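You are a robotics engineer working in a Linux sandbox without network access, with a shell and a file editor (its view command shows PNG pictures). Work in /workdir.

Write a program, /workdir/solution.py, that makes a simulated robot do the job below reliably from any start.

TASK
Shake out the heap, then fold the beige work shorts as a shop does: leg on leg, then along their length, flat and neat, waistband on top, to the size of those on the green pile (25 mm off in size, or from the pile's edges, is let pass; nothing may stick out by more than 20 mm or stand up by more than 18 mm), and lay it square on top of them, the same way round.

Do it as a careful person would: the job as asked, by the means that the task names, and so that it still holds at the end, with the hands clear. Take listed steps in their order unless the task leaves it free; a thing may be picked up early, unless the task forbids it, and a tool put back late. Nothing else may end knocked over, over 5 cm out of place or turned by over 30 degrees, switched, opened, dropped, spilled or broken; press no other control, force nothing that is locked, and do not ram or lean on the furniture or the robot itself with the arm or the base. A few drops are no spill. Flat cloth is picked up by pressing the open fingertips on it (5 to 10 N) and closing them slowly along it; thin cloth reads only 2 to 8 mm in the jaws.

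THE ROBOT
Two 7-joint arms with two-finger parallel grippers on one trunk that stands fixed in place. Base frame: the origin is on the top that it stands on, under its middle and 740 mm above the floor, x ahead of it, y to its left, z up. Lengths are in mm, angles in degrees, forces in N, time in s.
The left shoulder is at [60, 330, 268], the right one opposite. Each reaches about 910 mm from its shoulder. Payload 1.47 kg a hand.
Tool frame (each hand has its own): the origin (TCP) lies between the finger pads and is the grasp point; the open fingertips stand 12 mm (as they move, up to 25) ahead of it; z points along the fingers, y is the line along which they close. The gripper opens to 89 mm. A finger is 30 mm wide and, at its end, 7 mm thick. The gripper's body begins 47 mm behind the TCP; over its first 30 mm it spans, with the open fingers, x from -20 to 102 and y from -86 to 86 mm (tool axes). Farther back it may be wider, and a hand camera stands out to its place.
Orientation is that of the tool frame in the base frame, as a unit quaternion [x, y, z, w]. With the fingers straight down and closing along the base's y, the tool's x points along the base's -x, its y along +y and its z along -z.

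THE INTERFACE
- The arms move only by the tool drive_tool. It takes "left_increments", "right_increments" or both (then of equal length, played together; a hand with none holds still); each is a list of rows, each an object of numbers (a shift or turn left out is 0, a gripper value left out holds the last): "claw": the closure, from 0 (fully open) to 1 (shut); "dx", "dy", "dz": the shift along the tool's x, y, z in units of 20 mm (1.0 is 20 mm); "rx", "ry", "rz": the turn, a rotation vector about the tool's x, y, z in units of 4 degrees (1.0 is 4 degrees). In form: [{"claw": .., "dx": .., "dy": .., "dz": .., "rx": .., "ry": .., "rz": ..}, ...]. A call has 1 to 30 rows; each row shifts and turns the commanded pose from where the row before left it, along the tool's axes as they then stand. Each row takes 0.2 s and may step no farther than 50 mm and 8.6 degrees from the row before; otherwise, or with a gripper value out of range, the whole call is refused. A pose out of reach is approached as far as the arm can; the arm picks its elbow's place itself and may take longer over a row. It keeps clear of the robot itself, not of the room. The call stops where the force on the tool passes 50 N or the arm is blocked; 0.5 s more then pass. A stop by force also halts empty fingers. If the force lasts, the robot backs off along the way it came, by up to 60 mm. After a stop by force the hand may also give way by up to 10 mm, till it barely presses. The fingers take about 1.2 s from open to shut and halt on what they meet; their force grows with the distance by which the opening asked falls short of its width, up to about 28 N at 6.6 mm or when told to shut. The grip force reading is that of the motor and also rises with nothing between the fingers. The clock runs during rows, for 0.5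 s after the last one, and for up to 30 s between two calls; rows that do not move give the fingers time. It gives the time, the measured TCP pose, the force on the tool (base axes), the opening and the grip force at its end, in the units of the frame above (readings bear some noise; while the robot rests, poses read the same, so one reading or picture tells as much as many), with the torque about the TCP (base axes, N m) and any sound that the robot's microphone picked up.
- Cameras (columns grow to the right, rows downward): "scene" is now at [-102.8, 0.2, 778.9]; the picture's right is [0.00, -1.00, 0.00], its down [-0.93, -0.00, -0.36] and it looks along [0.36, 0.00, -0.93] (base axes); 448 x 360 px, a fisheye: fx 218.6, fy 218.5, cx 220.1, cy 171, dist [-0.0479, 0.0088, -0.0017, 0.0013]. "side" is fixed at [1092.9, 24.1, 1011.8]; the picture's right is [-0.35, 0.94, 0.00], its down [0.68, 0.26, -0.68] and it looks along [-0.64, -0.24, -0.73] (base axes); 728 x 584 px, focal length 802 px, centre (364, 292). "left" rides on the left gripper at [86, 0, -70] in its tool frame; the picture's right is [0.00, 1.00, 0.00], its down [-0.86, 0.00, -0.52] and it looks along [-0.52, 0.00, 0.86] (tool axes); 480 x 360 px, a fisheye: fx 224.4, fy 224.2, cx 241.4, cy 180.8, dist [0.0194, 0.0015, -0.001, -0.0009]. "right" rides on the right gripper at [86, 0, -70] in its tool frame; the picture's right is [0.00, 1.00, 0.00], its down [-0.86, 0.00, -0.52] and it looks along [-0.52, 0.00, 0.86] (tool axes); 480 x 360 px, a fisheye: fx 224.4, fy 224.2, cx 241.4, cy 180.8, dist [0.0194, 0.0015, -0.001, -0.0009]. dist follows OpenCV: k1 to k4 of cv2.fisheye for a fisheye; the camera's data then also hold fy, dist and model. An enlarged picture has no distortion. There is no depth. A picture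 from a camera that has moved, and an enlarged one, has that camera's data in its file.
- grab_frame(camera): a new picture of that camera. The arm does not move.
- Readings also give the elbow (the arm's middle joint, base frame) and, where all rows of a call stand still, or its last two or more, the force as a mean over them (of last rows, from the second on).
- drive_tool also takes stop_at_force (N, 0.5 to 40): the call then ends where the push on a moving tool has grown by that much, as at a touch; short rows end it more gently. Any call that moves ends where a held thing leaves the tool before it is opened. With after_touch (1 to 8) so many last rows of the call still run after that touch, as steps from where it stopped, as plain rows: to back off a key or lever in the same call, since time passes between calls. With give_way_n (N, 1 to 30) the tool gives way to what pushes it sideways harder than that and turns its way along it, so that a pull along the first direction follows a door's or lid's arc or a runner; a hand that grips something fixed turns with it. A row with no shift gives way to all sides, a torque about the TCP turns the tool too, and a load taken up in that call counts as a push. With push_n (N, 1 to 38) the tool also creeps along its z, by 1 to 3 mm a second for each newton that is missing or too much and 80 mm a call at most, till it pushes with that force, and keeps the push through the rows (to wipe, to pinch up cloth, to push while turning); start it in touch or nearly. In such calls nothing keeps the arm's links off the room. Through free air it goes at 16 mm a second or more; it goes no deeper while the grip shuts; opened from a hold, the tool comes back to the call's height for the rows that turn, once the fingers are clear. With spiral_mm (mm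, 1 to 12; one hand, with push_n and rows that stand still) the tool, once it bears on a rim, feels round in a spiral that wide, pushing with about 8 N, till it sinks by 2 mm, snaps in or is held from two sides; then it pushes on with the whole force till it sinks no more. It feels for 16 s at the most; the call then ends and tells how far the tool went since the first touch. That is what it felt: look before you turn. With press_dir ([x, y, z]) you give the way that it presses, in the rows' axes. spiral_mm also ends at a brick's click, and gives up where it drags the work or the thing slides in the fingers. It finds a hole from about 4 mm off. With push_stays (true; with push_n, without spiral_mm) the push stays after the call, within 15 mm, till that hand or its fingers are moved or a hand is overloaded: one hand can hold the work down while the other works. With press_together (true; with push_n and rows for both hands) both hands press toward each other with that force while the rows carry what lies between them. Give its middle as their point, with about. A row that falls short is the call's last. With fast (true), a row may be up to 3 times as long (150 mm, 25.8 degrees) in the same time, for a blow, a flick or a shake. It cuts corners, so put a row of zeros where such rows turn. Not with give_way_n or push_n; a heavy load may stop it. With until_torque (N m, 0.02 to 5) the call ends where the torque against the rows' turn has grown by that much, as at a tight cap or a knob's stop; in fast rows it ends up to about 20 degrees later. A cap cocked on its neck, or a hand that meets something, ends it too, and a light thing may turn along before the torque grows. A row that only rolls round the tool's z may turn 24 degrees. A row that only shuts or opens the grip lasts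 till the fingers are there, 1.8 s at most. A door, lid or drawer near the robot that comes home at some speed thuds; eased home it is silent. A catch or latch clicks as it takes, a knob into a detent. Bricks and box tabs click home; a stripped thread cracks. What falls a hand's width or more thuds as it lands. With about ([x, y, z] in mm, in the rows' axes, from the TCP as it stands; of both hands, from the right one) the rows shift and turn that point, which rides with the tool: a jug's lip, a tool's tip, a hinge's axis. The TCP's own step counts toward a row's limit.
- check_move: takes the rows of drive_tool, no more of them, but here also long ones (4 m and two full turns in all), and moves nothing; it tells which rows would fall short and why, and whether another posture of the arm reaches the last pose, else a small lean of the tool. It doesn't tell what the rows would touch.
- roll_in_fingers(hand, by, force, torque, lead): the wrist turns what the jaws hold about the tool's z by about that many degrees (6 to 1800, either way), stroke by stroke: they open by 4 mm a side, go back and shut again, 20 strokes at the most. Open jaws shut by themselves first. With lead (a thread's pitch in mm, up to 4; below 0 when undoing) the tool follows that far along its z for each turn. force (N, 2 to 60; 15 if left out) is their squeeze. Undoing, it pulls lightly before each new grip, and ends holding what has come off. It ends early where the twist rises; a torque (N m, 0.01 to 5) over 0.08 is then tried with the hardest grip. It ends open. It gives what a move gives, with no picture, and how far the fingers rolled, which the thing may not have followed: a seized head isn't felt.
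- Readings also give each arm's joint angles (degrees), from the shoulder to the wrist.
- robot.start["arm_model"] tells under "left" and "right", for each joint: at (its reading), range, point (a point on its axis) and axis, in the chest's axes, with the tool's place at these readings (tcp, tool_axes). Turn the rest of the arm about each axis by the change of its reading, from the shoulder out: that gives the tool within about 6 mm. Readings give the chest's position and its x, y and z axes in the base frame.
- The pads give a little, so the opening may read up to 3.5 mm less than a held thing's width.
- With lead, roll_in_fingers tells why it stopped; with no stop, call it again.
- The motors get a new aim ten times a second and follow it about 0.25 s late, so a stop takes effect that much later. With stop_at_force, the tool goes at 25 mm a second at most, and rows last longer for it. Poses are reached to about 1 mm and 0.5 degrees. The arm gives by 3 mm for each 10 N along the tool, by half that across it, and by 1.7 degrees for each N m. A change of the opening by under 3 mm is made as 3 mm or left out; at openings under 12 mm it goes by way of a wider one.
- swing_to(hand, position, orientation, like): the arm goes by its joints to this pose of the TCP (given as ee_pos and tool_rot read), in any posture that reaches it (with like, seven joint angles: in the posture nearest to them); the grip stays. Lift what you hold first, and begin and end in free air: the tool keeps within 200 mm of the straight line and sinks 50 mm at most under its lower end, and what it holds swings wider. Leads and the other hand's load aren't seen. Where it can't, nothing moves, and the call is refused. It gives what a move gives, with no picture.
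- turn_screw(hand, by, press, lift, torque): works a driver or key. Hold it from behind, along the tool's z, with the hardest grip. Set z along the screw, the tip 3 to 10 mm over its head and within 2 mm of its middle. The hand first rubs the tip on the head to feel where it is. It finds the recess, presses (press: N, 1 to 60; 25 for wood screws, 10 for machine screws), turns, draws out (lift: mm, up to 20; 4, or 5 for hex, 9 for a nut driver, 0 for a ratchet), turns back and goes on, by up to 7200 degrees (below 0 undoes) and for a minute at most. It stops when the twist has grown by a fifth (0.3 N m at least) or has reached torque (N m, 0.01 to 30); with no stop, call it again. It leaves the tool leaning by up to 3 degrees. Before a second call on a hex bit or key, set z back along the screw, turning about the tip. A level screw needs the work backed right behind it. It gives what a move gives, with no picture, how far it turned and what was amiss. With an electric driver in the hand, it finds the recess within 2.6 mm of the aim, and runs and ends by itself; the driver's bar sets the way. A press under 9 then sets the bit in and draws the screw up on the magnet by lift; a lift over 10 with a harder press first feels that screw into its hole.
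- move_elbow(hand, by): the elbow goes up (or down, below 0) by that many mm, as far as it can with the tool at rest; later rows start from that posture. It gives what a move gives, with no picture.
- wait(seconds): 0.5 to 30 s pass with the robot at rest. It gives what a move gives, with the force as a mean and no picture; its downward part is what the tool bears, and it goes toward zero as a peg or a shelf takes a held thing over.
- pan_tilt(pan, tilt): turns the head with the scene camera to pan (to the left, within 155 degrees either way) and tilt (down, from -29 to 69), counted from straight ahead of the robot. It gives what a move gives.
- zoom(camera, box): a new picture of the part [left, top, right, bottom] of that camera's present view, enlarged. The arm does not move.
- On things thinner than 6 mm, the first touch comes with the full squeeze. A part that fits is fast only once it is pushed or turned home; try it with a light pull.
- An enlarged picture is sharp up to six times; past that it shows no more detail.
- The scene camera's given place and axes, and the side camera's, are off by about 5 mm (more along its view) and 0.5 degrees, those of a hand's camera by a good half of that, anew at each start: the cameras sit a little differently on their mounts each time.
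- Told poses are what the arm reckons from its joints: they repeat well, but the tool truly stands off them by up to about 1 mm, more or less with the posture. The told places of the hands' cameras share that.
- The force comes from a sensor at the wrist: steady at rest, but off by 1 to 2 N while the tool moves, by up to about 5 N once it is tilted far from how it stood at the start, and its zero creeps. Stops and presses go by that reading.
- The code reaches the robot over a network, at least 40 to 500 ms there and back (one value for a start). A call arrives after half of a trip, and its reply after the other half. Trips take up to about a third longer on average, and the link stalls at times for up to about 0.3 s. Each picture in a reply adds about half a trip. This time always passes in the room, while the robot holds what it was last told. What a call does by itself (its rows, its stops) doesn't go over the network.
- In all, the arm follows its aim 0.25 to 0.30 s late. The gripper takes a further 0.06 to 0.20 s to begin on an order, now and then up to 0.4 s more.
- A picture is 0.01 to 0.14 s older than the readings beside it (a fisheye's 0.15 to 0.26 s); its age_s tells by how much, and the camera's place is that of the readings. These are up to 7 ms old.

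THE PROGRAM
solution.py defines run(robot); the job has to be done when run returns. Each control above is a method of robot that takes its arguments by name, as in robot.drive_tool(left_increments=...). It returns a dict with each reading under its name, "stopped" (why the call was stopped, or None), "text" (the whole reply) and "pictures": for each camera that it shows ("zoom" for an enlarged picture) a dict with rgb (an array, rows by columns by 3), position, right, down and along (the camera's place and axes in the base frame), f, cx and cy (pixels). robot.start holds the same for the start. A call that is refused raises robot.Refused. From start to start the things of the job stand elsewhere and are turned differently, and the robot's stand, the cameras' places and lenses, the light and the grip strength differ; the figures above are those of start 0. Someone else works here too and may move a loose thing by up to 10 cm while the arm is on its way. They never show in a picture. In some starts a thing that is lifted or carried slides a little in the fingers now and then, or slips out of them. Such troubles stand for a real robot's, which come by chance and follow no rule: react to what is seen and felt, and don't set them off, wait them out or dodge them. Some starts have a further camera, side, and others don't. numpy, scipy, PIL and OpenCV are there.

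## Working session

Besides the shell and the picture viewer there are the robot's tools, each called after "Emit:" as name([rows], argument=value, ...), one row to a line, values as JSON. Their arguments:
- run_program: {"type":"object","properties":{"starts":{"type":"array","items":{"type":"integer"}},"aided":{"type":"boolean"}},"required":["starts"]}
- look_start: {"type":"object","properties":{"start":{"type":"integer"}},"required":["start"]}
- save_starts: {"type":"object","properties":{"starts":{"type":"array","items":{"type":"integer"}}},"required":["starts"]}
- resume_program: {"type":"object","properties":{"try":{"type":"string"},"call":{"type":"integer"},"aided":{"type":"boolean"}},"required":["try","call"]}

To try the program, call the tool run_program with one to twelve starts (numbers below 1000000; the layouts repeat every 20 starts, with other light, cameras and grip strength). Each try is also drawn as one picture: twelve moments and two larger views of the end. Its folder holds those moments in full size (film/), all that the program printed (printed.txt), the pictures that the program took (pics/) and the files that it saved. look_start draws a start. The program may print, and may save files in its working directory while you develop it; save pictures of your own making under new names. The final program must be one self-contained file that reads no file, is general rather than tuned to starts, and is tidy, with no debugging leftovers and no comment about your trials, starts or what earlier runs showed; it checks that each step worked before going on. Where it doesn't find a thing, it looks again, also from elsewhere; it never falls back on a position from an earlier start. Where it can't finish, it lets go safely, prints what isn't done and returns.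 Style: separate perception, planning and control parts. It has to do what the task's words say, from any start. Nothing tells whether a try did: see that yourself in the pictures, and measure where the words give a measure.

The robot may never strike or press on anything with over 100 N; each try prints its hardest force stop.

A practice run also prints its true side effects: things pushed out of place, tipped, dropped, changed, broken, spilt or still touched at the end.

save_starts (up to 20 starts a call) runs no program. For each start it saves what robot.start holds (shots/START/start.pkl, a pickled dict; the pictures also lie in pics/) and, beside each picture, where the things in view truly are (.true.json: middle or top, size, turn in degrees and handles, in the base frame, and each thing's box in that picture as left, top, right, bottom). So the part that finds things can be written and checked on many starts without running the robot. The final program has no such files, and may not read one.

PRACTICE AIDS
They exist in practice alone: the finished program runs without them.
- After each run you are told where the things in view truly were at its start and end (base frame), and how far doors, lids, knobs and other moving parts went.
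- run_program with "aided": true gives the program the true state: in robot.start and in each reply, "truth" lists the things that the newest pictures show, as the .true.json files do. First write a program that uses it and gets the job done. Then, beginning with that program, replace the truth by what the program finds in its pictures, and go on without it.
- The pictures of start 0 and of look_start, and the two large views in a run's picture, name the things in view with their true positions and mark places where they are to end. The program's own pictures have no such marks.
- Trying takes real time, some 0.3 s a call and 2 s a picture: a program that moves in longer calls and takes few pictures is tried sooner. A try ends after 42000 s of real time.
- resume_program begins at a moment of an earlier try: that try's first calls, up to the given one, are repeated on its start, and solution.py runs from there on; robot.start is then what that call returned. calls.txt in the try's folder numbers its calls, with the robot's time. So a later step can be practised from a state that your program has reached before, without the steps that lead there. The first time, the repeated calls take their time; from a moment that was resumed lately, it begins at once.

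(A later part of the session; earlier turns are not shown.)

View /workdir/tmp/m.png

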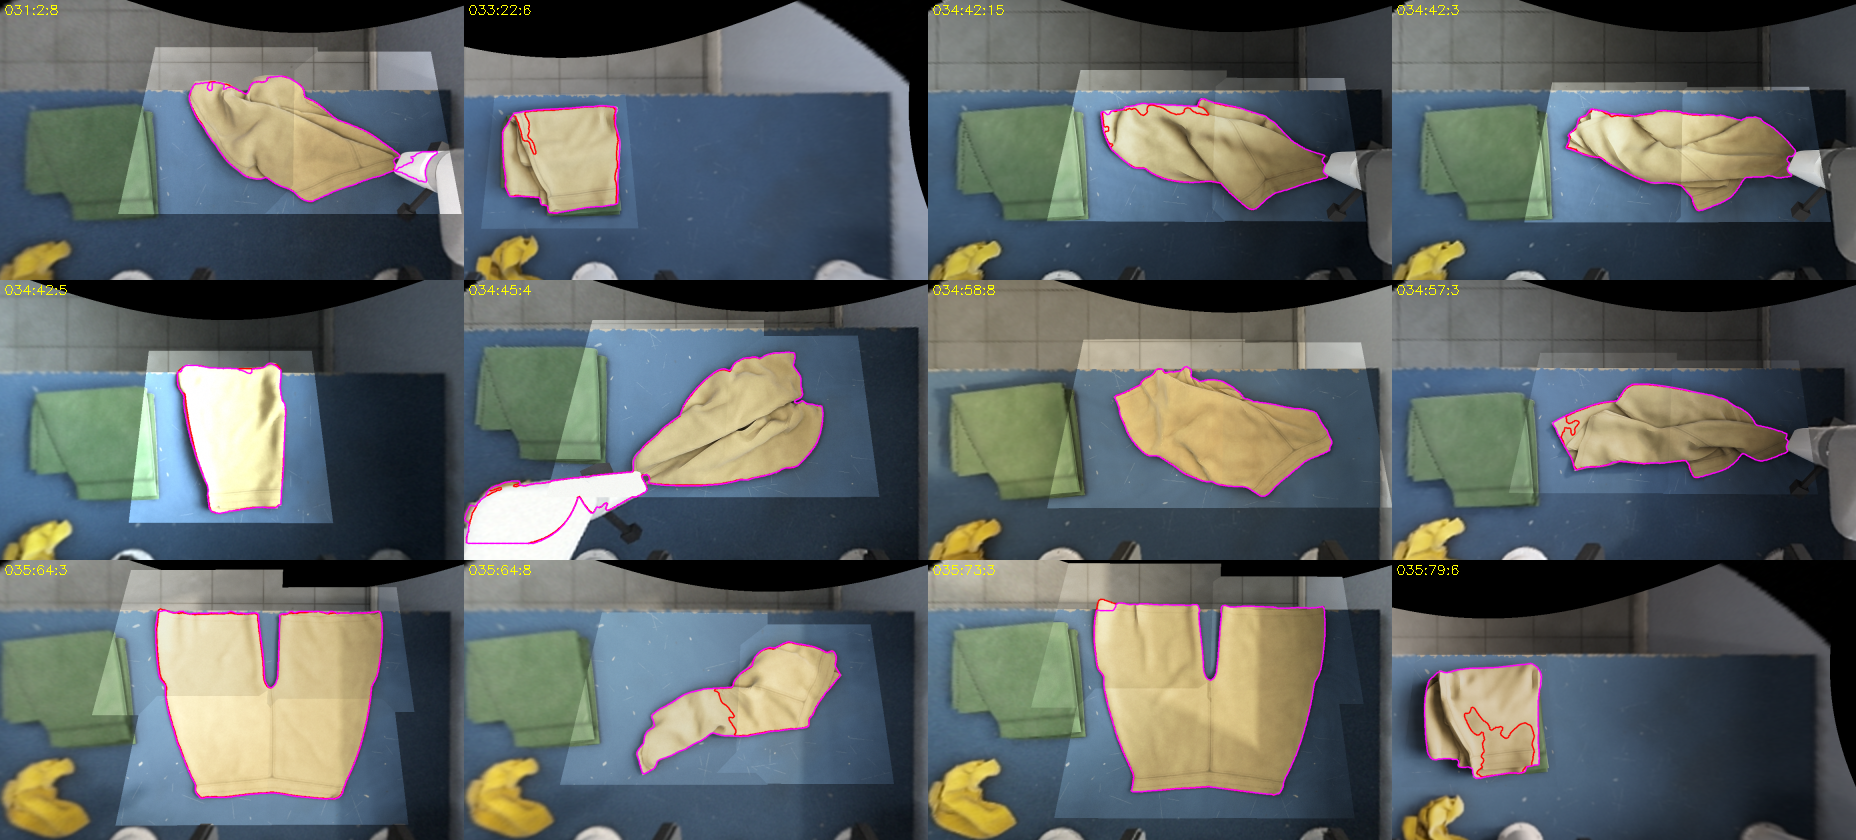

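Emit:
run_program(starts=[80,84,85,86,87,88,90,93,94,96,100,104], aided=true)

```text
start 80: the program ran to its end; ended at 337 s after 191 calls; force stops 0; side effects: work shorts is still touched; picture: runs/036_start80/film.png
truly, at the start (base frame, mm): beige work shorts middle [409.0, -185.0, 30.0], its own corners (two of the hem, then the upper outer ends) [[458.0, -198.0, 1.0], [464.0, -87.0, 1.0], [350.0, -54.0, 4.0], [312.0, -192.0, 3.0]], the middle of its top edge [394.0, -102.0, 1.0], 19% lying open
truly, at the end (base frame, mm): beige work shorts middle [387.0, -21.0, 21.0], its own corners (two of the hem, then the upper outer ends) [[481.0, -100.0, 32.0], [535.0, -201.0, 3.0], [374.0, -135.0, 20.0], [222.0, 174.0, 12.0]], the middle of its top edge [284.0, 5.0, 1.0], 34% lying open; folded green shorts middle [463.0, 492.0, 8.0], turned 90.0 degrees; folded green shorts middle [455.0, 492.0, 24.0], turned 93.0 degrees; duster middle [216.0, 554.0, 19.0], its own corners [[298.0, 500.0, 4.0], [230.0, 561.0, 1.0], [246.0, 602.0, 25.0], [134.0, 445.0, 2.0]], 28% lying open

start 84: the program ran to its end; ended at 175 s after 89 calls; force stops 0; side effects: work shorts is still touched; picture: runs/036_start84/film.png
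truly, at the start (base frame, mm): beige work shorts middle [516.0, -269.0, 30.0], its own corners (two of the hem, then the upper outer ends) [[565.0, -280.0, 1.0], [564.0, -168.0, 1.0], [449.0, -142.0, 4.0], [419.0, -283.0, 3.0]], the middle of its top edge [495.0, -188.0, 1.0], 19% lying open
truly, at the end (base frame, mm): beige work shorts middle [389.0, -19.0, 94.0], its own corners (two of the hem, then the upper outer ends) [[578.0, -281.0, 17.0], [387.0, 230.0, 15.0], [319.0, 37.0, 376.0], [197.0, -5.0, 50.0]], the middle of its top edge [268.0, 35.0, 185.0], 51% lying open; folded green shorts middle [465.0, 500.0, 24.0], turned 97.0 degrees; duster middle [216.0, 554.0, 19.0], its own corners [[298.0, 500.0, 4.0], [230.0, 561.0, 1.0], [246.0, 603.0, 25.0], [134.0, 445.0, 2.0]], 28% lying open; folded green shorts middle [471.0, 498.0, 8.0], turned 95.0 degrees

start 85: the program ran to its end; ended at 197 s after 129 calls; force stops 0; side effects: work shorts is still touched; picture: runs/036_start85/film.png
truly, at the start (base frame, mm): beige work shorts middle [480.0, -251.0, 30.0], its own corners (two of the hem, then the upper outer ends) [[523.0, -277.0, 1.0], [560.0, -172.0, 1.0], [460.0, -109.0, 4.0], [385.0, -231.0, 3.0]], the middle of its top edge [489.0, -167.0, 1.0], 19% lying open
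truly, at the end (base frame, mm): beige work shorts middle [392.0, -14.0, 111.0], its own corners (two of the hem, then the upper outer ends) [[510.0, -52.0, 18.0], [537.0, -139.0, 2.0], [334.0, -105.0, 97.0], [347.0, 64.0, 392.0]], the middle of its top edge [337.0, -21.0, 223.0], 21% lying open; duster middle [216.0, 554.0, 19.0], its own corners [[298.0, 500.0, 4.0], [230.0, 561.0, 1.0], [246.0, 603.0, 25.0], [134.0, 445.0, 2.0]], 28% lying open; folded green shorts middle [486.0, 466.0, 24.0], turned 90.0 degrees; folded green shorts middle [494.0, 468.0, 8.0], turned 88.0 degrees

start 86: the program ran to its end; ended at 171 s after 89 calls; force stops 0; side effects: work shorts is still touched; picture: runs/036_start86/film.png
truly, at the start (base frame, mm): beige work shorts middle [464.0, -184.0, 30.0], its own corners (two of the hem, then the upper outer ends) [[506.0, -211.0, 1.0], [546.0, -107.0, 1.0], [448.0, -41.0, 4.0], [369.0, -161.0, 3.0]], the middle of its top edge [475.0, -100.0, 1.0], 19% lying open
truly, at the end (base frame, mm): beige work shorts middle [409.0, -35.0, 95.0], its own corners (two of the hem, then the upper outer ends) [[592.0, -304.0, 14.0], [378.0, 197.0, 15.0], [331.0, 18.0, 376.0], [209.0, -21.0, 42.0]], the middle of its top edge [287.0, 24.0, 184.0], 50% lying open; folded green shorts middle [455.0, 410.0, 24.0], turned 95.0 degrees; duster middle [216.0, 554.0, 19.0], its own corners [[298.0, 500.0, 4.0], [230.0, 561.0, 1.0], [246.0, 603.0, 25.0], [134.0, 445.0, 2.0]], 28% lying open; folded green shorts middle [462.0, 408.0, 8.0], turned 93.0 degrees

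start 87: the program ran to its end; ended at 304 s after 173 calls; force stops 0; side effects: work shorts is still touched; picture: runs/036_start87/film.png
truly, at the start (base frame, mm): beige work shorts middle [451.0, -267.0, 30.0], its own corners (two of the hem, then the upper outer ends) [[499.0, -255.0, 1.0], [451.0, -154.0, 1.0], [335.0, -181.0, 4.0], [369.0, -320.0, 3.0]], the middle of its top edge [397.0, -202.0, 1.0], 19% lying open
truly, at the end (base frame, mm): beige work shorts middle [480.0, -99.0, 15.0], its own corners (two of the hem, then the upper outer ends) [[540.0, 54.0, 18.0], [498.0, 140.0, 2.0], [521.0, -178.0, 2.0], [394.0, -360.0, 20.0]], the middle of its top edge [448.0, -266.0, 1.0], 37% lying open

start 88: the program ran to its end; ended at 315 s after 176 calls; force stops 0; side effects: work shorts is still touched; picture: runs/036_start88/film.png
truly, at the start (base frame, mm): beige work shorts middle [472.0, -211.0, 30.0], its own corners (two of the hem, then the upper outer ends) [[522.0, -218.0, 1.0], [515.0, -107.0, 1.0], [398.0, -87.0, 4.0], [376.0, -229.0, 3.0]], the middle of its top edge [447.0, -130.0, 1.0], 19% lying open
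truly, at the end (base frame, mm): beige work shorts middle [438.0, -78.0, 19.0], its own corners (two of the hem, then the upper outer ends) [[414.0, -8.0, 1.0], [461.0, 192.0, 7.0], [436.0, -38.0, 69.0], [384.0, -339.0, 17.0]], the middle of its top edge [407.0, -162.0, 34.0], 38% lying open

start 90: the program ran to its end; ended at 322 s after 172 calls; force stops 0; side effects: work shorts is still touched; picture: runs/036_start90/film.png
truly, at the start (base frame, mm): beige work shorts middle [449.0, -259.0, 30.0], its own corners (two of the hem, then the upper outer ends) [[498.0, -248.0, 1.0], [453.0, -146.0, 1.0], [337.0, -169.0, 4.0], [366.0, -310.0, 3.0]], the middle of its top edge [398.0, -192.0, 1.0], 19% lying open
truly, at the end (base frame, mm): beige work shorts middle [453.0, -55.0, 18.0], its own corners (two of the hem, then the upper outer ends) [[531.0, 86.0, 31.0], [534.0, 105.0, 1.0], [494.0, -89.0, 4.0], [402.0, -335.0, 14.0]], the middle of its top edge [509.0, -173.0, 2.0], 32% lying open

start 93: the program ran to its end; ended at 99 s after 63 calls; force stops 0; side effects: none; picture: runs/036_start93/film.png
truly, at the start (base frame, mm): beige work shorts middle [431.0, -259.0, 30.0], its own corners (two of the hem, then the upper outer ends) [[479.0, -246.0, 1.0], [430.0, -146.0, 1.0], [315.0, -173.0, 4.0], [349.0, -313.0, 3.0]], the middle of its top edge [377.0, -194.0, 1.0], 19% lying open
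truly, at the end (base frame, mm): beige work shorts middle [420.0, -136.0, 28.0], its own corners (two of the hem, then the upper outer ends) [[355.0, -118.0, 1.0], [450.0, -175.0, 2.0], [545.0, -111.0, 6.0], [493.0, -114.0, 28.0]], the middle of its top edge [441.0, -9.0, 1.0], 21% lying open; duster middle [216.0, 554.0, 19.0], its own corners [[298.0, 500.0, 4.0], [230.0, 561.0, 1.0], [246.0, 603.0, 25.0], [134.0, 445.0, 2.0]], 28% lying open; folded green shorts middle [488.0, 439.0, 24.0], turned 96.0 degrees; folded green shorts middle [495.0, 438.0, 8.0], turned 93.0 degrees

start 94: the program ran to its end; ended at 278 s after 174 calls; force stops 0; side effects: work shorts is still touched; picture: runs/036_start94/film.png
truly, at the start (base frame, mm): beige work shorts middle [471.0, -200.0, 30.0], its own corners (two of the hem, then the upper outer ends) [[519.0, -214.0, 1.0], [528.0, -103.0, 1.0], [415.0, -67.0, 4.0], [374.0, -205.0, 3.0]], the middle of its top edge [458.0, -117.0, 1.0], 19% lying open
truly, at the end (base frame, mm): beige work shorts middle [427.0, -60.0, 18.0], its own corners (two of the hem, then the upper outer ends) [[426.0, -265.0, 1.0], [458.0, -117.0, 1.0], [295.0, 200.0, 16.0], [443.0, 29.0, 1.0]], the middle of its top edge [453.0, 116.0, 19.0], 34% lying open; folded green shorts middle [432.0, 455.0, 8.0], turned 89.0 degrees; folded green shorts middle [424.0, 453.0, 24.0], turned 92.0 degrees; duster middle [166.0, 554.0, 19.0], its own corners [[248.0, 500.0, 4.0], [180.0, 561.0, 1.0], [196.0, 603.0, 25.0], [84.0, 445.0, 2.0]], 28% lying open

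start 96: the program ran to its end; ended at 98 s after 67 calls; force stops 0; side effects: none; picture: runs/036_start96/film.png
truly, at the start (base frame, mm): beige work shorts middle [439.0, -186.0, 30.0], its own corners (two of the hem, then the upper outer ends) [[488.0, -194.0, 1.0], [482.0, -82.0, 1.0], [366.0, -62.0, 4.0], [343.0, -204.0, 3.0]], the middle of its top edge [415.0, -105.0, 1.0], 19% lying open
truly, at the end (base frame, mm): beige work shorts middle [551.0, -347.0, 31.0], its own corners (two of the hem, then the upper outer ends) [[543.0, -303.0, 1.0], [598.0, -281.0, 2.0], [438.0, -342.0, 22.0], [447.0, -491.0, 1.0]], the middle of its top edge [451.0, -350.0, 1.0], 22% lying open

start 100: the program ran to its end; ended at 267 s after 176 calls; force stops 0; side effects: work shorts is still touched; picture: runs/036_start100/film.png
truly, at the start (base frame, mm): beige work shorts middle [409.0, -185.0, 30.0], its own corners (two of the hem, then the upper outer ends) [[458.0, -198.0, 1.0], [464.0, -87.0, 1.0], [350.0, -54.0, 4.0], [312.0, -192.0, 3.0]], the middle of its top edge [394.0, -102.0, 1.0], 19% lying open
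truly, at the end (base frame, mm): beige work shorts middle [404.0, -61.0, 21.0], its own corners (two of the hem, then the upper outer ends) [[517.0, -201.0, 12.0], [511.0, -178.0, 25.0], [291.0, 208.0, 17.0], [318.0, -66.0, 2.0]], the middle of its top edge [279.0, 18.0, 1.0], 30% lying open; folded green shorts middle [462.0, 492.0, 8.0], turned 90.0 degrees; folded green shorts middle [455.0, 492.0, 24.0], turned 93.0 degrees; duster middle [216.0, 554.0, 19.0], its own corners [[298.0, 500.0, 4.0], [230.0, 561.0, 1.0], [246.0, 603.0, 25.0], [134.0, 445.0, 2.0]], 28% lying open

start 104: the program ran to its end; ended at 136 s after 92 calls; force stops 0; side effects: none; picture: runs/036_start104/film.png
truly, at the start (base frame, mm): beige work shorts middle [516.0, -270.0, 30.0], its own corners (two of the hem, then the upper outer ends) [[565.0, -280.0, 1.0], [564.0, -168.0, 1.0], [449.0, -142.0, 4.0], [419.0, -283.0, 3.0]], the middle of its top edge [495.0, -188.0, 1.0], 19% lying open
truly, at the end (base frame, mm): beige work shorts middle [471.0, -93.0, 23.0], its own corners (two of the hem, then the upper outer ends) [[577.0, -273.0, 3.0], [510.0, -161.0, 5.0], [315.0, 48.0, 13.0], [388.0, -65.0, 2.0]], the middle of its top edge [407.0, 6.0, 6.0], 29% lying open
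```

```bash
cd /workdir; for s in 80 84 85 86 87 88 90 93 94 96 100 104; do echo "=== $s"; grep -v "^t=\|pair_room\|^confirm\|^pile\|^trail\|^VARY\|own \|^HANG" runs/036_start$s/log.txt | sed 's/\(\.[0-9]\)[0-9]*/\1/g' | cut -c1-200; done
```

```text
=== 80
VIEW 1 survey t=8 B[ 304 -189] w13 a96 -[ 367 -294] w0 a99 -[ 507 -277] w17 a115 -[ 559 -160] w13 a116 -[ 533 -112] w4 a98 -[496 -83] w5 a123 A[347 -45] w0 a127 -[ 294 -106] w8 a117
first right [ 314.6 -188.5] 89.9 -0.0 ease 35.0 35.0
VIEW 2 survey t=72 -[ 554 -229] w2 a137 -[569  55] w4 a137 h[500 267] w4 a91 -[427 241] w1 a116 A[348 -57] w2 a110
far ends [-46.4 -54.9 -60.3 -55.3   4.6]
second left [356.7 -63.5] 51.4 289.8
span 358.7 
VIEW 3 survey t=138 B[ 206 -197] w34 a123 A[207 170] w22 a77
lay [206.9 169.7] [ 206.2 -196.5] 366.2 [206.5 -19.4] -0.1 5.7 524.9
FLAT t=138
SWAP left [ 206.2 -196.5]
VIEW 4 survey t=185 -[ 354 -168] w1 a102 h[ 563 -212] w21 a108 -[ 603 -130] w3 a96 -[594 -87] w4 a93 -[287 -97] w0 a152
VIEW 5 survey t=201 -[ 356 -168] w2 a103 h[ 563 -212] w20 a108 -[ 603 -130] w2 a96 -[594 -85] w3 a94 -[320 232] w13 a134 -[264 239] w34 a100
SWAP right [320.4 231.5]
make_room right 12.1 35.8
make_room right -1.0 47.4
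VIEW 6 survey t=255 -[600 -23] w4 a93 -[637  24] w2 a116 h[550 214] w2 a81 A[404 -40] w1 a177
VIEW 7 survey t=275 B[ 329 -368] w26 a98 -[ 405 -375] w5 a131 -[604 -18] w1 a94 -[641  28] w5 a119 h[554 222] w1 a80
SWAP left [ 404.9 -374.6]
VIEW 8 survey t=330 -[ 414 -205] w3 a97 h[ 537 -210] w1 a90 -[ 576 -111] w13 a95 -[565 -73] w1 a96 -[549 -40] w10 a91 -[301 -97] w1 a168
OUT OF BUDGET
=== 84
VIEW 1 survey t=8 B[ 408 -285] w10 a100 -[ 477 -385] w1 a92 -[ 512 -405] w1 a119 -[ 623 -368] w3 a117 -[ 659 -237] w23 a116 -[ 630 -192] w5 a97 -[ 593 -169] w4 a125 A[ 442 -137] w1 a130 -[ 392 -204] w
first right [ 418.5 -284.3] 94.6 4.6 ease 35.0 30.0
VIEW 2 survey t=72 h[494 267] w3 a102 -[418  59] w0 a117 A[335 -59] w13 a108
far ends [-60.6 -10.6  10. ]
second left [345.1 -63.2] 67.9 287.6
span 358.0 
VIEW 3 survey t=138 B[ 204 -203] w27 a131 A[207 159] w16 a73
lay [207.2 159.3] [ 204.  -203.5] 362.8 [205.5 -30.1] -0.5 7.9 519.3
FLAT t=138
SWAP right [207.2 159.3]
make_room right -24.0 59.1
make_room right -105.9 29.3
REFUSED swing_to right [320.  36. 400.] [  -4.   -7.   54.   93.    6.   91. -162.] swing_to was refused: it found no way there; nothing moved
SETBACK the right arm has no room for its move
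OUT OF BUDGET
=== 85
VIEW 1 survey t=8 -[ 406 -350] w4 a85 -[ 437 -375] w4 a128 -[ 552 -376] w9 a111 -[ 627 -269] w26 a115 -[ 614 -219] w3 a94 -[ 588 -182] w4 a118 -[ 387 -150] w12 a115 B[ 375 -232] w13 a95
first right [ 385.4 -235.1] 75.9 -14.0 ease 35.0 35.0
VIEW 2 survey t=61 -[582  -6] w0 a112 -[551 239] w4 a96 -[486 249] w1 a82 A[313 -69] w27 a106
far ends [-40.7 -87.2 -56.4  16.6]
second left [323.3 -71.5] 74.0 282.8
span 346.8 
VIEW 3 survey t=118 B[ 207 -203] w30 a130 -[668 -45] w3 a104 A[205 164] w15 a91
lay [205.2 163.9] [ 206.7 -202.8] 366.7 [206.1 -27.4] 1.2 4.7 517.5
FLAT t=118
SWAP left [ 206.7 -202.8]
VIEW 4 survey t=161 -[ 331 -156] w4 a91 -[ 468 -214] w0 a98 -[ 543 -216] w5 a101 h[ 582 -175] w2 a98 -[312 -72] w5 a174
VIEW 5 survey t=173 -[ 330 -157] w4 a88 -[ 468 -214] w2 a99 -[ 543 -216] w5 a106 -[ 583 -176] w1 a94 h[ 576 -142] w1 a122 B[261 213] w31 a127
SWAP right [260.8 212.8]
make_room right -94.1 25.8
REFUSED swing_to right [342.  63. 400.] [  -4.    7.   63.   85.   -6.   92. -153.] swing_to was refused: it found no way there; nothing moved
SETBACK the right arm has no room for its move
OUT OF BUDGET
=== 86
VIEW 1 survey t=8 -[ 387 -284] w1 a86 -[ 536 -309] w18 a110 -[ 615 -209] w17 a116 -[ 604 -156] w5 a101 -[ 580 -115] w5 a122 A[445 -34] w1 a130 -[374 -78] w10 a115 B[ 358 -161] w17 a96
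first right [ 369.  -164.3] 72.7 -17.2 ease 35.0 35.0
VIEW 2 survey t=70 -[614  38] w0 a134 -[555 214] w0 a113 h[518 227] w0 a95 A[299 -55] w21 a96
far ends [-61.  -88.8 -53.1  15.9]
second left [308.  -60.2] 59.6 301.7
span 352.0 
VIEW 3 survey t=134 B[ 235 -250] w17 a117 A[233 125] w18 a87
lay [232.5 125.4] [ 235.2 -249.6] 374.9 [233.9 -68.1] -0.0 5.8 527.4
FLAT t=134
SWAP right [232.5 125.4]
make_room right -24.0 81.0
make_room right -89.0 47.4
REFUSED swing_to right [331.  18. 401.] [   3.   -8.   45.   94.    5.   91. -162.] swing_to was refused: it found no way there; nothing moved
SETBACK the right arm has no room for its move
OUT OF BUDGET
=== 87
VIEW 1 survey t=8 -[ 302 -255] w12 a116 B[ 350 -323] w9 a92 -[ 475 -396] w1 a121 -[ 569 -310] w21 a120 -[ 559 -177] w12 a117 -[ 511 -145] w5 a96 A[ 319 -176] w1 a130
first right [ 359.6 -317.9] 119.8 29.8 ease 35.0 25.8
VIEW 2 survey t=69 -[573 136] w0 a135 -[496 206] w2 a103 h[462 196] w1 a96 A[ 310 -114] w18 a97
far ends [-79.1 -45.9 -42.7   8.2]
second left [ 320.1 -117.9] 68.9 241.3
span 355.1 
OFFSET 0
VIEW 3 survey t=136 -[ 564 -121] w1 a127 -[587 -95] w1 a118 -[598 114] w1 a129 -[536 165] w1 a136 -[ 333 -161] w15 a118 -[346 -42] w1 a179
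OFFSET 180
VIEW 4 survey t=171 -[621 -47] w3 a109 -[465 169] w1 a92 -[382 128] w1 a98 -[350 -22] w15 a137 -[563 -98] w3 a179
OFFSET 0
VIEW 5 survey t=203 -[ 563 -105] w10 a115 -[590 104] w2 a113 A[ 320 -120] w19 a112 -[ 320 -158] w20 a123 -[326 -45] w0 a178
OFFSET 180
VIEW 6 survey t=235 -[638 -48] w2 a110 -[470 168] w1 a76 -[375 111] w0 a119 -[ 574 -109] w4 a179
OFFSET 90
VIEW 7 survey t=264 -[537 -75] w3 a112 -[593 132] w0 a120 -[545 191] w2 a133 A[299 -85] w12 a111 -[ 499 -191] w0 a172
OFFSET 270
make_room right -10.4 7.6
make_room right 7.6 7.6
VIEW 8 survey t=299 -[637  20] w1 a130 -[487 189] w1 a83 -[ 582 -123] w2 a152
OUT OF BUDGET
=== 88
VIEW 1 survey t=8 B[ 370 -235] w11 a97 -[ 445 -331] w1 a100 -[ 476 -346] w3 a130 -[ 587 -301] w18 a115 -[ 620 -176] w19 a117 -[ 588 -131] w2 a97 -[ 549 -108] w3 a119 A[395 -89] w0 a133 -[ 350 -156] w1
first right [ 381.3 -233.8] 97.7 7.7 ease 35.0 35.0
VIEW 2 survey t=72 -[521 231] w2 a93 h[471 224] w3 a118 -[421 205] w1 a91 A[333 -73] w19 a104
far ends [-53.6 -51.9 -43.4  11.9]
second left [342.9 -78.4] 61.9 273.3
make_room right 4.5 29.7
span 343.1 
OFFSET 180
VIEW 3 survey t=143 -[574   4] w7 a118 -[488 191] w1 a93 -[372 146] w0 a74 -[544 -83] w1 a163
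OFFSET 90
VIEW 4 survey t=175 -[564 148] w1 a123 -[375  25] w0 a102 -[372 -97] w4 a172
OFFSET 0
VIEW 5 survey t=206 -[630  21] w1 a100 -[519 174] w5 a129 -[352 -38] w1 a174
OFFSET 270
make_room right 7.5 7.5
make_room right 7.5 7.5
VIEW 6 survey t=242 -[ 526 -111] w1 a126 -[607  86] w4 a110 h[502 202] w3 a90 -[350 -43] w0 a176
OFFSET 180
VIEW 7 survey t=275 -[568   5] w5 a117 -[554 203] w2 a86 -[431 161] w1 a124 -[376  67] w6 a115 -[548 -90] w1 a158
OFFSET 135
make_room right -142.4 50.1
VIEW 8 survey t=308 -[583 -27] w2 a113 -[578  14] w5 a135 -[507 227] w0 a92 -[412 109] w1 a116 -[289 -75] w3 a134 -[551 -90] w0 a168
OUT OF BUDGET
=== 90
VIEW 1 survey t=8 -[ 310 -248] w12 a117 B[ 357 -317] w12 a93 -[ 481 -393] w3 a121 -[ 577 -310] w12 a122 -[ 568 -174] w13 a115 -[ 521 -142] w5 a96 A[ 329 -169] w3 a129
first right [ 366.6 -312.1] 118.3 28.3 ease 35.0 27.2
VIEW 2 survey t=74 -[ 568 -233] w5 a133 -[600   6] w1 a118 h[511 252] w4 a97 -[377 163] w1 a89 A[359 -50] w2 a108
far ends [-38.9 -45.5 -57.1 -33.    5.8]
second left [367.5 -57.1] 48.5 295.8
span 366.5 
OFFSET 90
VIEW 3 survey t=142 h[534 246] w0 a81 -[397  73] w1 a126 -[315 -79] w2 a156
OFFSET 270
make_room right 7.3 7.3
make_room right 7.3 7.3
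VIEW 4 survey t=176 -[ 519 -215] w26 a123 -[445 251] w1 a95 -[410 219] w0 a127 -[385 175] w6 a101 -[363 -39] w2 a174
OFFSET 180
VIEW 5 survey t=210 -[559 210] w1 a110 -[523 -75] w43 a178
OFFSET 0
VIEW 6 survey t=244 -[619  54] w1 a98 -[496 271] w3 a90 -[391 233] w5 a105 A[325 -81] w48 a104
OFFSET 45
make_room right -142.8 60.5
VIEW 7 survey t=278 -[585  14] w2 a116 -[546  64] w4 a99 h[462 279] w0 a138 -[375 234] w0 a109 A[344 -63] w49 a157
OFFSET 225
make_room right -14.1 13.5
VIEW 8 survey t=315 -[573 -82] w1 a129 -[567 166] w1 a125 -[539 186] w0 a134 -[440 146] w1 a128 -[377  93] w1 a124
OUT OF BUDGET
=== 93
VIEW 1 survey t=8 -[ 289 -259] w11 a116 B[ 338 -326] w10 a91 -[ 462 -397] w1 a121 -[ 556 -309] w19 a120 -[ 544 -176] w11 a117 -[ 495 -146] w5 a98 A[ 306 -180] w0 a129
first right [ 347.6 -320.9] 119.7 29.7 ease 35.0 25.2
VIEW 2 survey t=60 -[ 514 -272] w1 a119 -[588 -31] w6 a124 -[528 237] w5 a96 -[396 187] w2 a94 A[345 -51] w8 a107
far ends [-129.4  -30.7  -53.5  -38.     8.5]
second left [351.8 -58.9] 40.6 294.9
make_room right 1.0 37.3
span 371.8 
OFFSET 270
make_room right 7.4 7.4
SETBACK the right hand has lost the shorts
OUT OF BUDGET
=== 94
VIEW 1 survey t=8 B[ 363 -205] w16 a98 -[ 423 -312] w1 a86 -[ 569 -300] w15 a116 -[ 619 -181] w16 a111 -[ 593 -134] w8 a95 -[ 558 -104] w5 a122 A[409 -63] w2 a132 -[ 355 -122] w10 a115
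first right [ 373.8 -205.2] 89.1 -0.8 ease 35.0 35.0
VIEW 2 survey t=61 -[502 262] w7 a90 -[430 243] w6 a83 A[313 -67] w20 a105
far ends [-84.7 -50.4  13.5]
second left [321.3 -74.3] 48.9 284.0
span 348.0 
OFFSET 0
VIEW 3 survey t=125 -[ 324 -111] w0 a127 -[ 445 -327] w5 a103 -[ 511 -331] w4 a130 -[ 547 -243] w1 a130 -[531  14] w18 a111
OFFSET 180
VIEW 4 survey t=156 B[ 279 -156] w16 a97 -[ 368 -166] w4 a122 h[ 433 -205] w5 a120 -[ 506 -209] w2 a114 -[ 578 -154] w2 a95 -[518   9] w6 a172
OFFSET 0
VIEW 5 survey t=184 -[ 354 -140] w8 a115 -[ 410 -215] w1 a126 -[ 550 -343] w3 a116 -[489  92] w25 a108 -[321 -77] w0 a157
OFFSET 180
VIEW 6 survey t=215 B[ 288 -152] w28 a105 h[ 426 -187] w3 a123 -[ 455 -206] w3 a114 -[ 558 -201] w0 a121 -[ 587 -178] w0 a106 -[519   6] w0 a176
OFFSET 90
VIEW 7 survey t=244 -[ 437 -211] w2 a109 -[ 458 -245] w1 a105 -[363 -89] w0 a179
OFFSET 270
make_room left -51.9 85.4
VIEW 8 survey t=274 -[ 364 -249] w1 a110 -[ 396 -305] w1 a107 -[530  81] w19 a112
OUT OF BUDGET
=== 96
VIEW 1 survey t=8 B[ 337 -210] w15 a96 -[ 410 -307] w0 a91 -[ 550 -275] w17 a112 -[ 586 -152] w13 a116 -[ 554 -107] w4 a95 -[515 -84] w5 a123 A[362 -64] w0 a128 -[ 318 -130] w12 a116
first right [ 347.5 -208.7] 96.1 6.1 ease 35.0 35.0
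VIEW 2 survey t=57 -[603  -5] w1 a125 h[507 245] w3 a89 -[376 164] w3 a96 A[362 -71] w3 a110
far ends [-46.6 -55.3 -31.6   3. ]
second left [370.3 -78.3] 49.8 272.2
make_room right 6.8 28.2
span 359.1 
OFFSET 180
SETBACK the left hand has lost the shorts
OUT OF BUDGET
=== 100
VIEW 1 survey t=8 B[ 302 -186] w12 a95 -[ 365 -293] w1 a103 -[ 505 -275] w14 a116 -[ 557 -157] w11 a116 -[ 530 -109] w3 a98 -[493 -80] w2 a123 A[345 -43] w1 a127 -[ 291 -105] w12 a114
first right [ 312.6 -186.4] 89.4 -0.5 ease 35.0 35.0
VIEW 2 survey t=62 -[586 -57] w1 a116 h[547 298] w0 a77 A[294  15] w25 a99 -[307 -46] w35 a176
far ends [-31.  -71.4  14.   -2.1]
second left [303.8   9.3] 57.9 367.2
span 361.3 
OFFSET 90
VIEW 3 survey t=123 -[ 458 -203] w7 a111 -[ 520 -263] w2 a105 h[ 607 -290] w3 a116 -[ 662 -220] w3 a133 -[331 -93] w2 a179
OFFSET 270
make_room left 18.9 67.2
VIEW 4 survey t=153 B[ 367 -166] w17 a122 h[ 455 -193] w11 a114 -[ 511 -193] w2 a80 -[ 589 -130] w1 a122 -[526  12] w3 a173
OFFSET 180
VIEW 5 survey t=179 -[265 -79] w40 a130 -[ 431 -209] w2 a124 -[ 455 -222] w2 a86 -[ 559 -170] w2 a110 -[ 569 -142] w5 a102 -[515   3] w1 a162
OFFSET 0
VIEW 6 survey t=208 h[ 416 -185] w7 a84 -[ 409 -224] w3 a108 h[ 488 -305] w1 a112 -[511  -1] w2 a105 -[322 -96] w6 a166
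OFFSET 45
VIEW 7 survey t=233 -[ 420 -245] w3 a66 h[ 528 -331] w3 a101 -[319 -96] w1 a179
OFFSET 225
VIEW 8 survey t=263 -[260 -70] w29 a122 -[ 401 -243] w2 a83 -[ 442 -228] w2 a103 -[ 560 -202] w1 a117 -[ 608 -146] w10 a119 -[488 -29] w1 a176
OUT OF BUDGET
=== 104
VIEW 1 survey t=7 B[ 411 -283] w13 a95 -[ 479 -383] w3 a87 -[ 512 -402] w2 a117 -[ 625 -365] w10 a119 -[ 661 -236] w23 a115 -[ 633 -190] w5 a95 -[ 596 -167] w5 a124 A[ 444 -136] w2 a132 -[ 395 -201] w
first right [ 421.5 -282. ] 94.9 4.9 ease 35.0 30.0
VIEW 2 survey t=60 -[567  53] w0 a135 h[514 265] w1 a84 -[406 231] w2 a93 A[330 -38] w1 a105
far ends [-59.7 -95.6 -48.9   6.1]
second left [338.4 -46. ] 46.2 306.6
span 366.1 
OFFSET 270
VIEW 3 survey t=116 -[ 317 -136] w1 a134 -[ 349 -219] w2 a112 h[ 510 -254] w6 a102 -[ 529 -209] w1 a116 -[ 554 -133] w2 a115 B[543 -64] w50 a96 -[317 -95] w0 a174
OFFSET 180
SETBACK the left hand has lost the shorts
OUT OF BUDGET
```

```bash
cd /workdir; for s in 93 96 104; do echo "== $s"; tail -12 runs/036_start$s/log.txt | cut -c1-175; done; for s in 80 87 94; do tail -3 runs/036_start$s/log.txt | head -1 | cut -c1-30;  grep "^t=" runs/036_start$s/log.txt | tail -1 | cut -c1-30; done; python3 dev/v.py 6 0.4 runs/036_start87/view0[3-8].png runs/036_start88/view0[3-8].png runs/036_start90/view0[3-8].png runs/036_start94/view0[3-8].png runs/036_start100/view0[3-8].png
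```

```text
== 93
t=89.5 r=1909 drive L[417, 210, 559, 70, 7, -4] F[ 0.3 -4.5 -0.9] w1.6 g28 m136 R[418, -168, 560, 110, 4, 2] F[ 0.2  3.8 -1.1] w1.6 g28 m62 stopped in row 12 (left hand): the 
span 371.8470903110998 
t=90.7 r=1929 drive L[418, 151, 561, 70, 6, -3] F[ 0.  -1.1 -1.3] w1.6 g28 m135 R[419, -216, 560, 110, 2, 0] F[ 0.2  0.8 -0.9] w1.6 g28 m55  | [34, -3, -7, 64, 0, 113, 97] [-9
t=92.2 r=1963 drive L[418, 151, 561, 70, 5, -3] F[ 0.1 -0.2  0.1] w39.6 g0 m135 R[419, -215, 560, 110, 2, 0] F[ 0.2 -0.3 -2.1] w1.6 g28 m55  | [34, -3, -7, 64, -1, 113, 97] [-
OFFSET 270
trail right
t=95.2 r=2020 swing L[330, 470, 400, 0, 0, 0] F[-0.1  0.   0.2] w39.6 g0 m147 R[419, -215, 560, 110, 2, 0] F[ 0.2 -0.3 -2. ] w1.6 g28 m55  | [7, -35, -22, 117, -13, 96, -12] [
t=96.2 r=2042 drive L[330, 470, 400, 0, 0, 0] F[-0.1  0.1  0.3] w39.6 g0 m147 R[418, -148, 560, 110, 5, 2] F[ 0.3 -0.5 -1.9] w1.6 g28 m65  | [7, -35, -22, 117, -13, 96, -12] [
make_room right 7.460680587635068 7.46057495746129
t=99.1 r=2103 drive L[330, 470, 400, 0, 0, 0] F[0.1 0.  0.2] w39.6 g0 m147 R[414, -132, 607, 47, 14, 11] F[ 0.  -0.5  0.4] w0.0 g20 m63 stopped in row 10 (right hand): the hel
SETBACK the right hand has lost the shorts
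OUT OF BUDGET
== 96
t=86.8 r=1828 drive L[418, 162, 560, 70, 5, -2] F[-0.1 -0.1 -2.5] w1.5 g28 m130 R[419, -192, 561, 109, 3, 1] F[ 0.   0.  -0.6] w39.6 g0 m61  | [6, -3, 18, 63, 1, 114, 94] [-24
OFFSET 180
trail left
t=89.4 r=1878 swing L[418, 162, 560, 70, 5, -2] F[-0.3  0.1 -2.4] w1.5 g28 m130 R[250, -335, 850, 0, 70, 0] F[ 0.5  0.1 -1.1] w39.6 g0 m49  | [6, -3, 18, 63, 1, 114, 94] [-8, 
t=90.7 r=1905 drive L[415, 44, 560, 70, 10, -8] F[-0.2  0.  -2.3] w1.5 g28 m124 R[250, -335, 850, 0, 70, 0] F[ 0.7  0.2 -1.1] w39.6 g0 m49  | [14, 1, 26, 62, -1, 104, 110] [-8
t=93.6 r=1964 drive L[405, -65, 721, 26, 37, -39] F[-0.3  0.  -2.8] w1.5 g28 m123 R[250, -335, 850, 0, 70, 0] F[ 0.5  0.4 -1. ] w39.6 g0 m49  | [18, -6, 28, 64, 2, 68, 73] [-8
HANG left 180 [405.2 -64.6 720.8  25.8  37.1 -38.6]
   own [[361, -70, 25], [403, -23, 222], [413, -84, 700], [390, -235, 371]] neck [393.0, -161.0, 517.0] open 0.12 top 706.0 corners [[510, -105, 220], [506, 0, 247], [316, -60
t=96.1 r=2016 drive L[408, -66, 718, 25, 37, -39] F[-0.3  0.  -2.6] w1.5 g28 m122 R[250, -335, 850, 0, 70, 0] F[ 0.3  0.1 -0.8] w39.6 g0 m49  | [17, -6, 29, 65, 3, 67, 72] [-8
t=97.9 r=2058 drive L[505, -252, 699, 26, 51, -67] F[ 0.   0.  -0.4] w0.0 g23 m132 R[250, -335, 850, 0, 70, 0] F[ 0.4  0.  -0.7] w39.6 g0 m49 stopped in row 5 (left hand): the
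SETBACK the left hand has lost the shorts
OUT OF BUDGET
== 104
trail left
t=122.2 r=2650 swing L[295, 208, 44, 115, -3, 2] F[ 0.2 -0.5  0. ] w1.5 g28 m90 R[251, -334, 849, 0, 70, 0] F[-0.3  0.   1.7] w79.9 g0 m50  | [31, -14, -4, 167, -2, 31, 144] [
t=124.5 r=2716 drive L[357, 63, 399, 115, 0, 0] F[ 0.3 -0.5 -1.9] w1.5 g28 m128 R[251, -334, 849, 0, 70, 0] F[-0.4  0.   1.7] w79.9 g0 m50  | [35, -13, 6, 103, 1, 91, 156] [-8
t=128.9 r=2800 drive L[405, -64, 721, 26, 37, -39] F[-0.6 -0.9 -2.7] w1.5 g29 m136 R[251, -334, 849, 0, 70, 0] F[-0.2  0.3  1.8] w79.9 g0 m50  | [46, -6, 4, 65, -3, 67, 75] [-
HANG left 180 [404.6 -64.2 721.1  25.5  37.2 -38.8]
   own [[463, -36, 28], [476, -76, 233], [422, -77, 705], [393, -186, 353]] neck [373.0, -126.0, 519.0] open 0.12 top 707.0 corners [[523, -156, 256], [453, 28, 95], [356, -73
t=130.5 r=2836 drive L[408, -67, 717, 26, 37, -38] F[ 0.  -2.  -4.3] w1.9 g28 m136 R[251, -334, 849, 0, 70, 0] F[-0.1  0.2  1.9] w79.9 g0 m50  | [48, -4, 2, 64, -3, 68, 75] [-
t=132.2 r=2869 drive L[504, -249, 703, 26, 51, -67] F[-0.4 -1.  -3.1] w1.5 g28 m128 R[251, -334, 849, 0, 70, 0] F[-0.1  0.1  1.6] w79.9 g0 m50  | [50, 20, 4, 62, -4, 14, 81] [
t=133.3 r=2886 wait L[504, -249, 703, 26, 51, -67] F[-0.4 -0.9 -2.6] w1.5 g28 m128 R[251, -334, 849, 0, 70, 0] F[-0.3  0.2  1.7] w79.9 g0 m50  | [50, 20, 4, 62, -4, 14, 81] [-
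t=136.3 r=2953 drive L[400, -20, 354, 26, 6, -7] F[-0.2 -0.4  0.3] w0.0 g23 m136 R[251, -334, 849, 0, 70, 0] F[-0.4  0.2  1.8] w79.9 g0 m50 stopped in row 13 (left hand): the 
SETBACK the left hand has lost the shorts
OUT OF BUDGET
VIEW 8 survey t=330 -[ 414 -20
t=329.8 r=5835 drive L[293, 20
VIEW 8 survey t=299 -[637  20]
t=299.4 r=6412 drive L[335, -1
VIEW 8 survey t=274 -[ 364 -24
t=274.1 r=5903 drive L[294, 20
```

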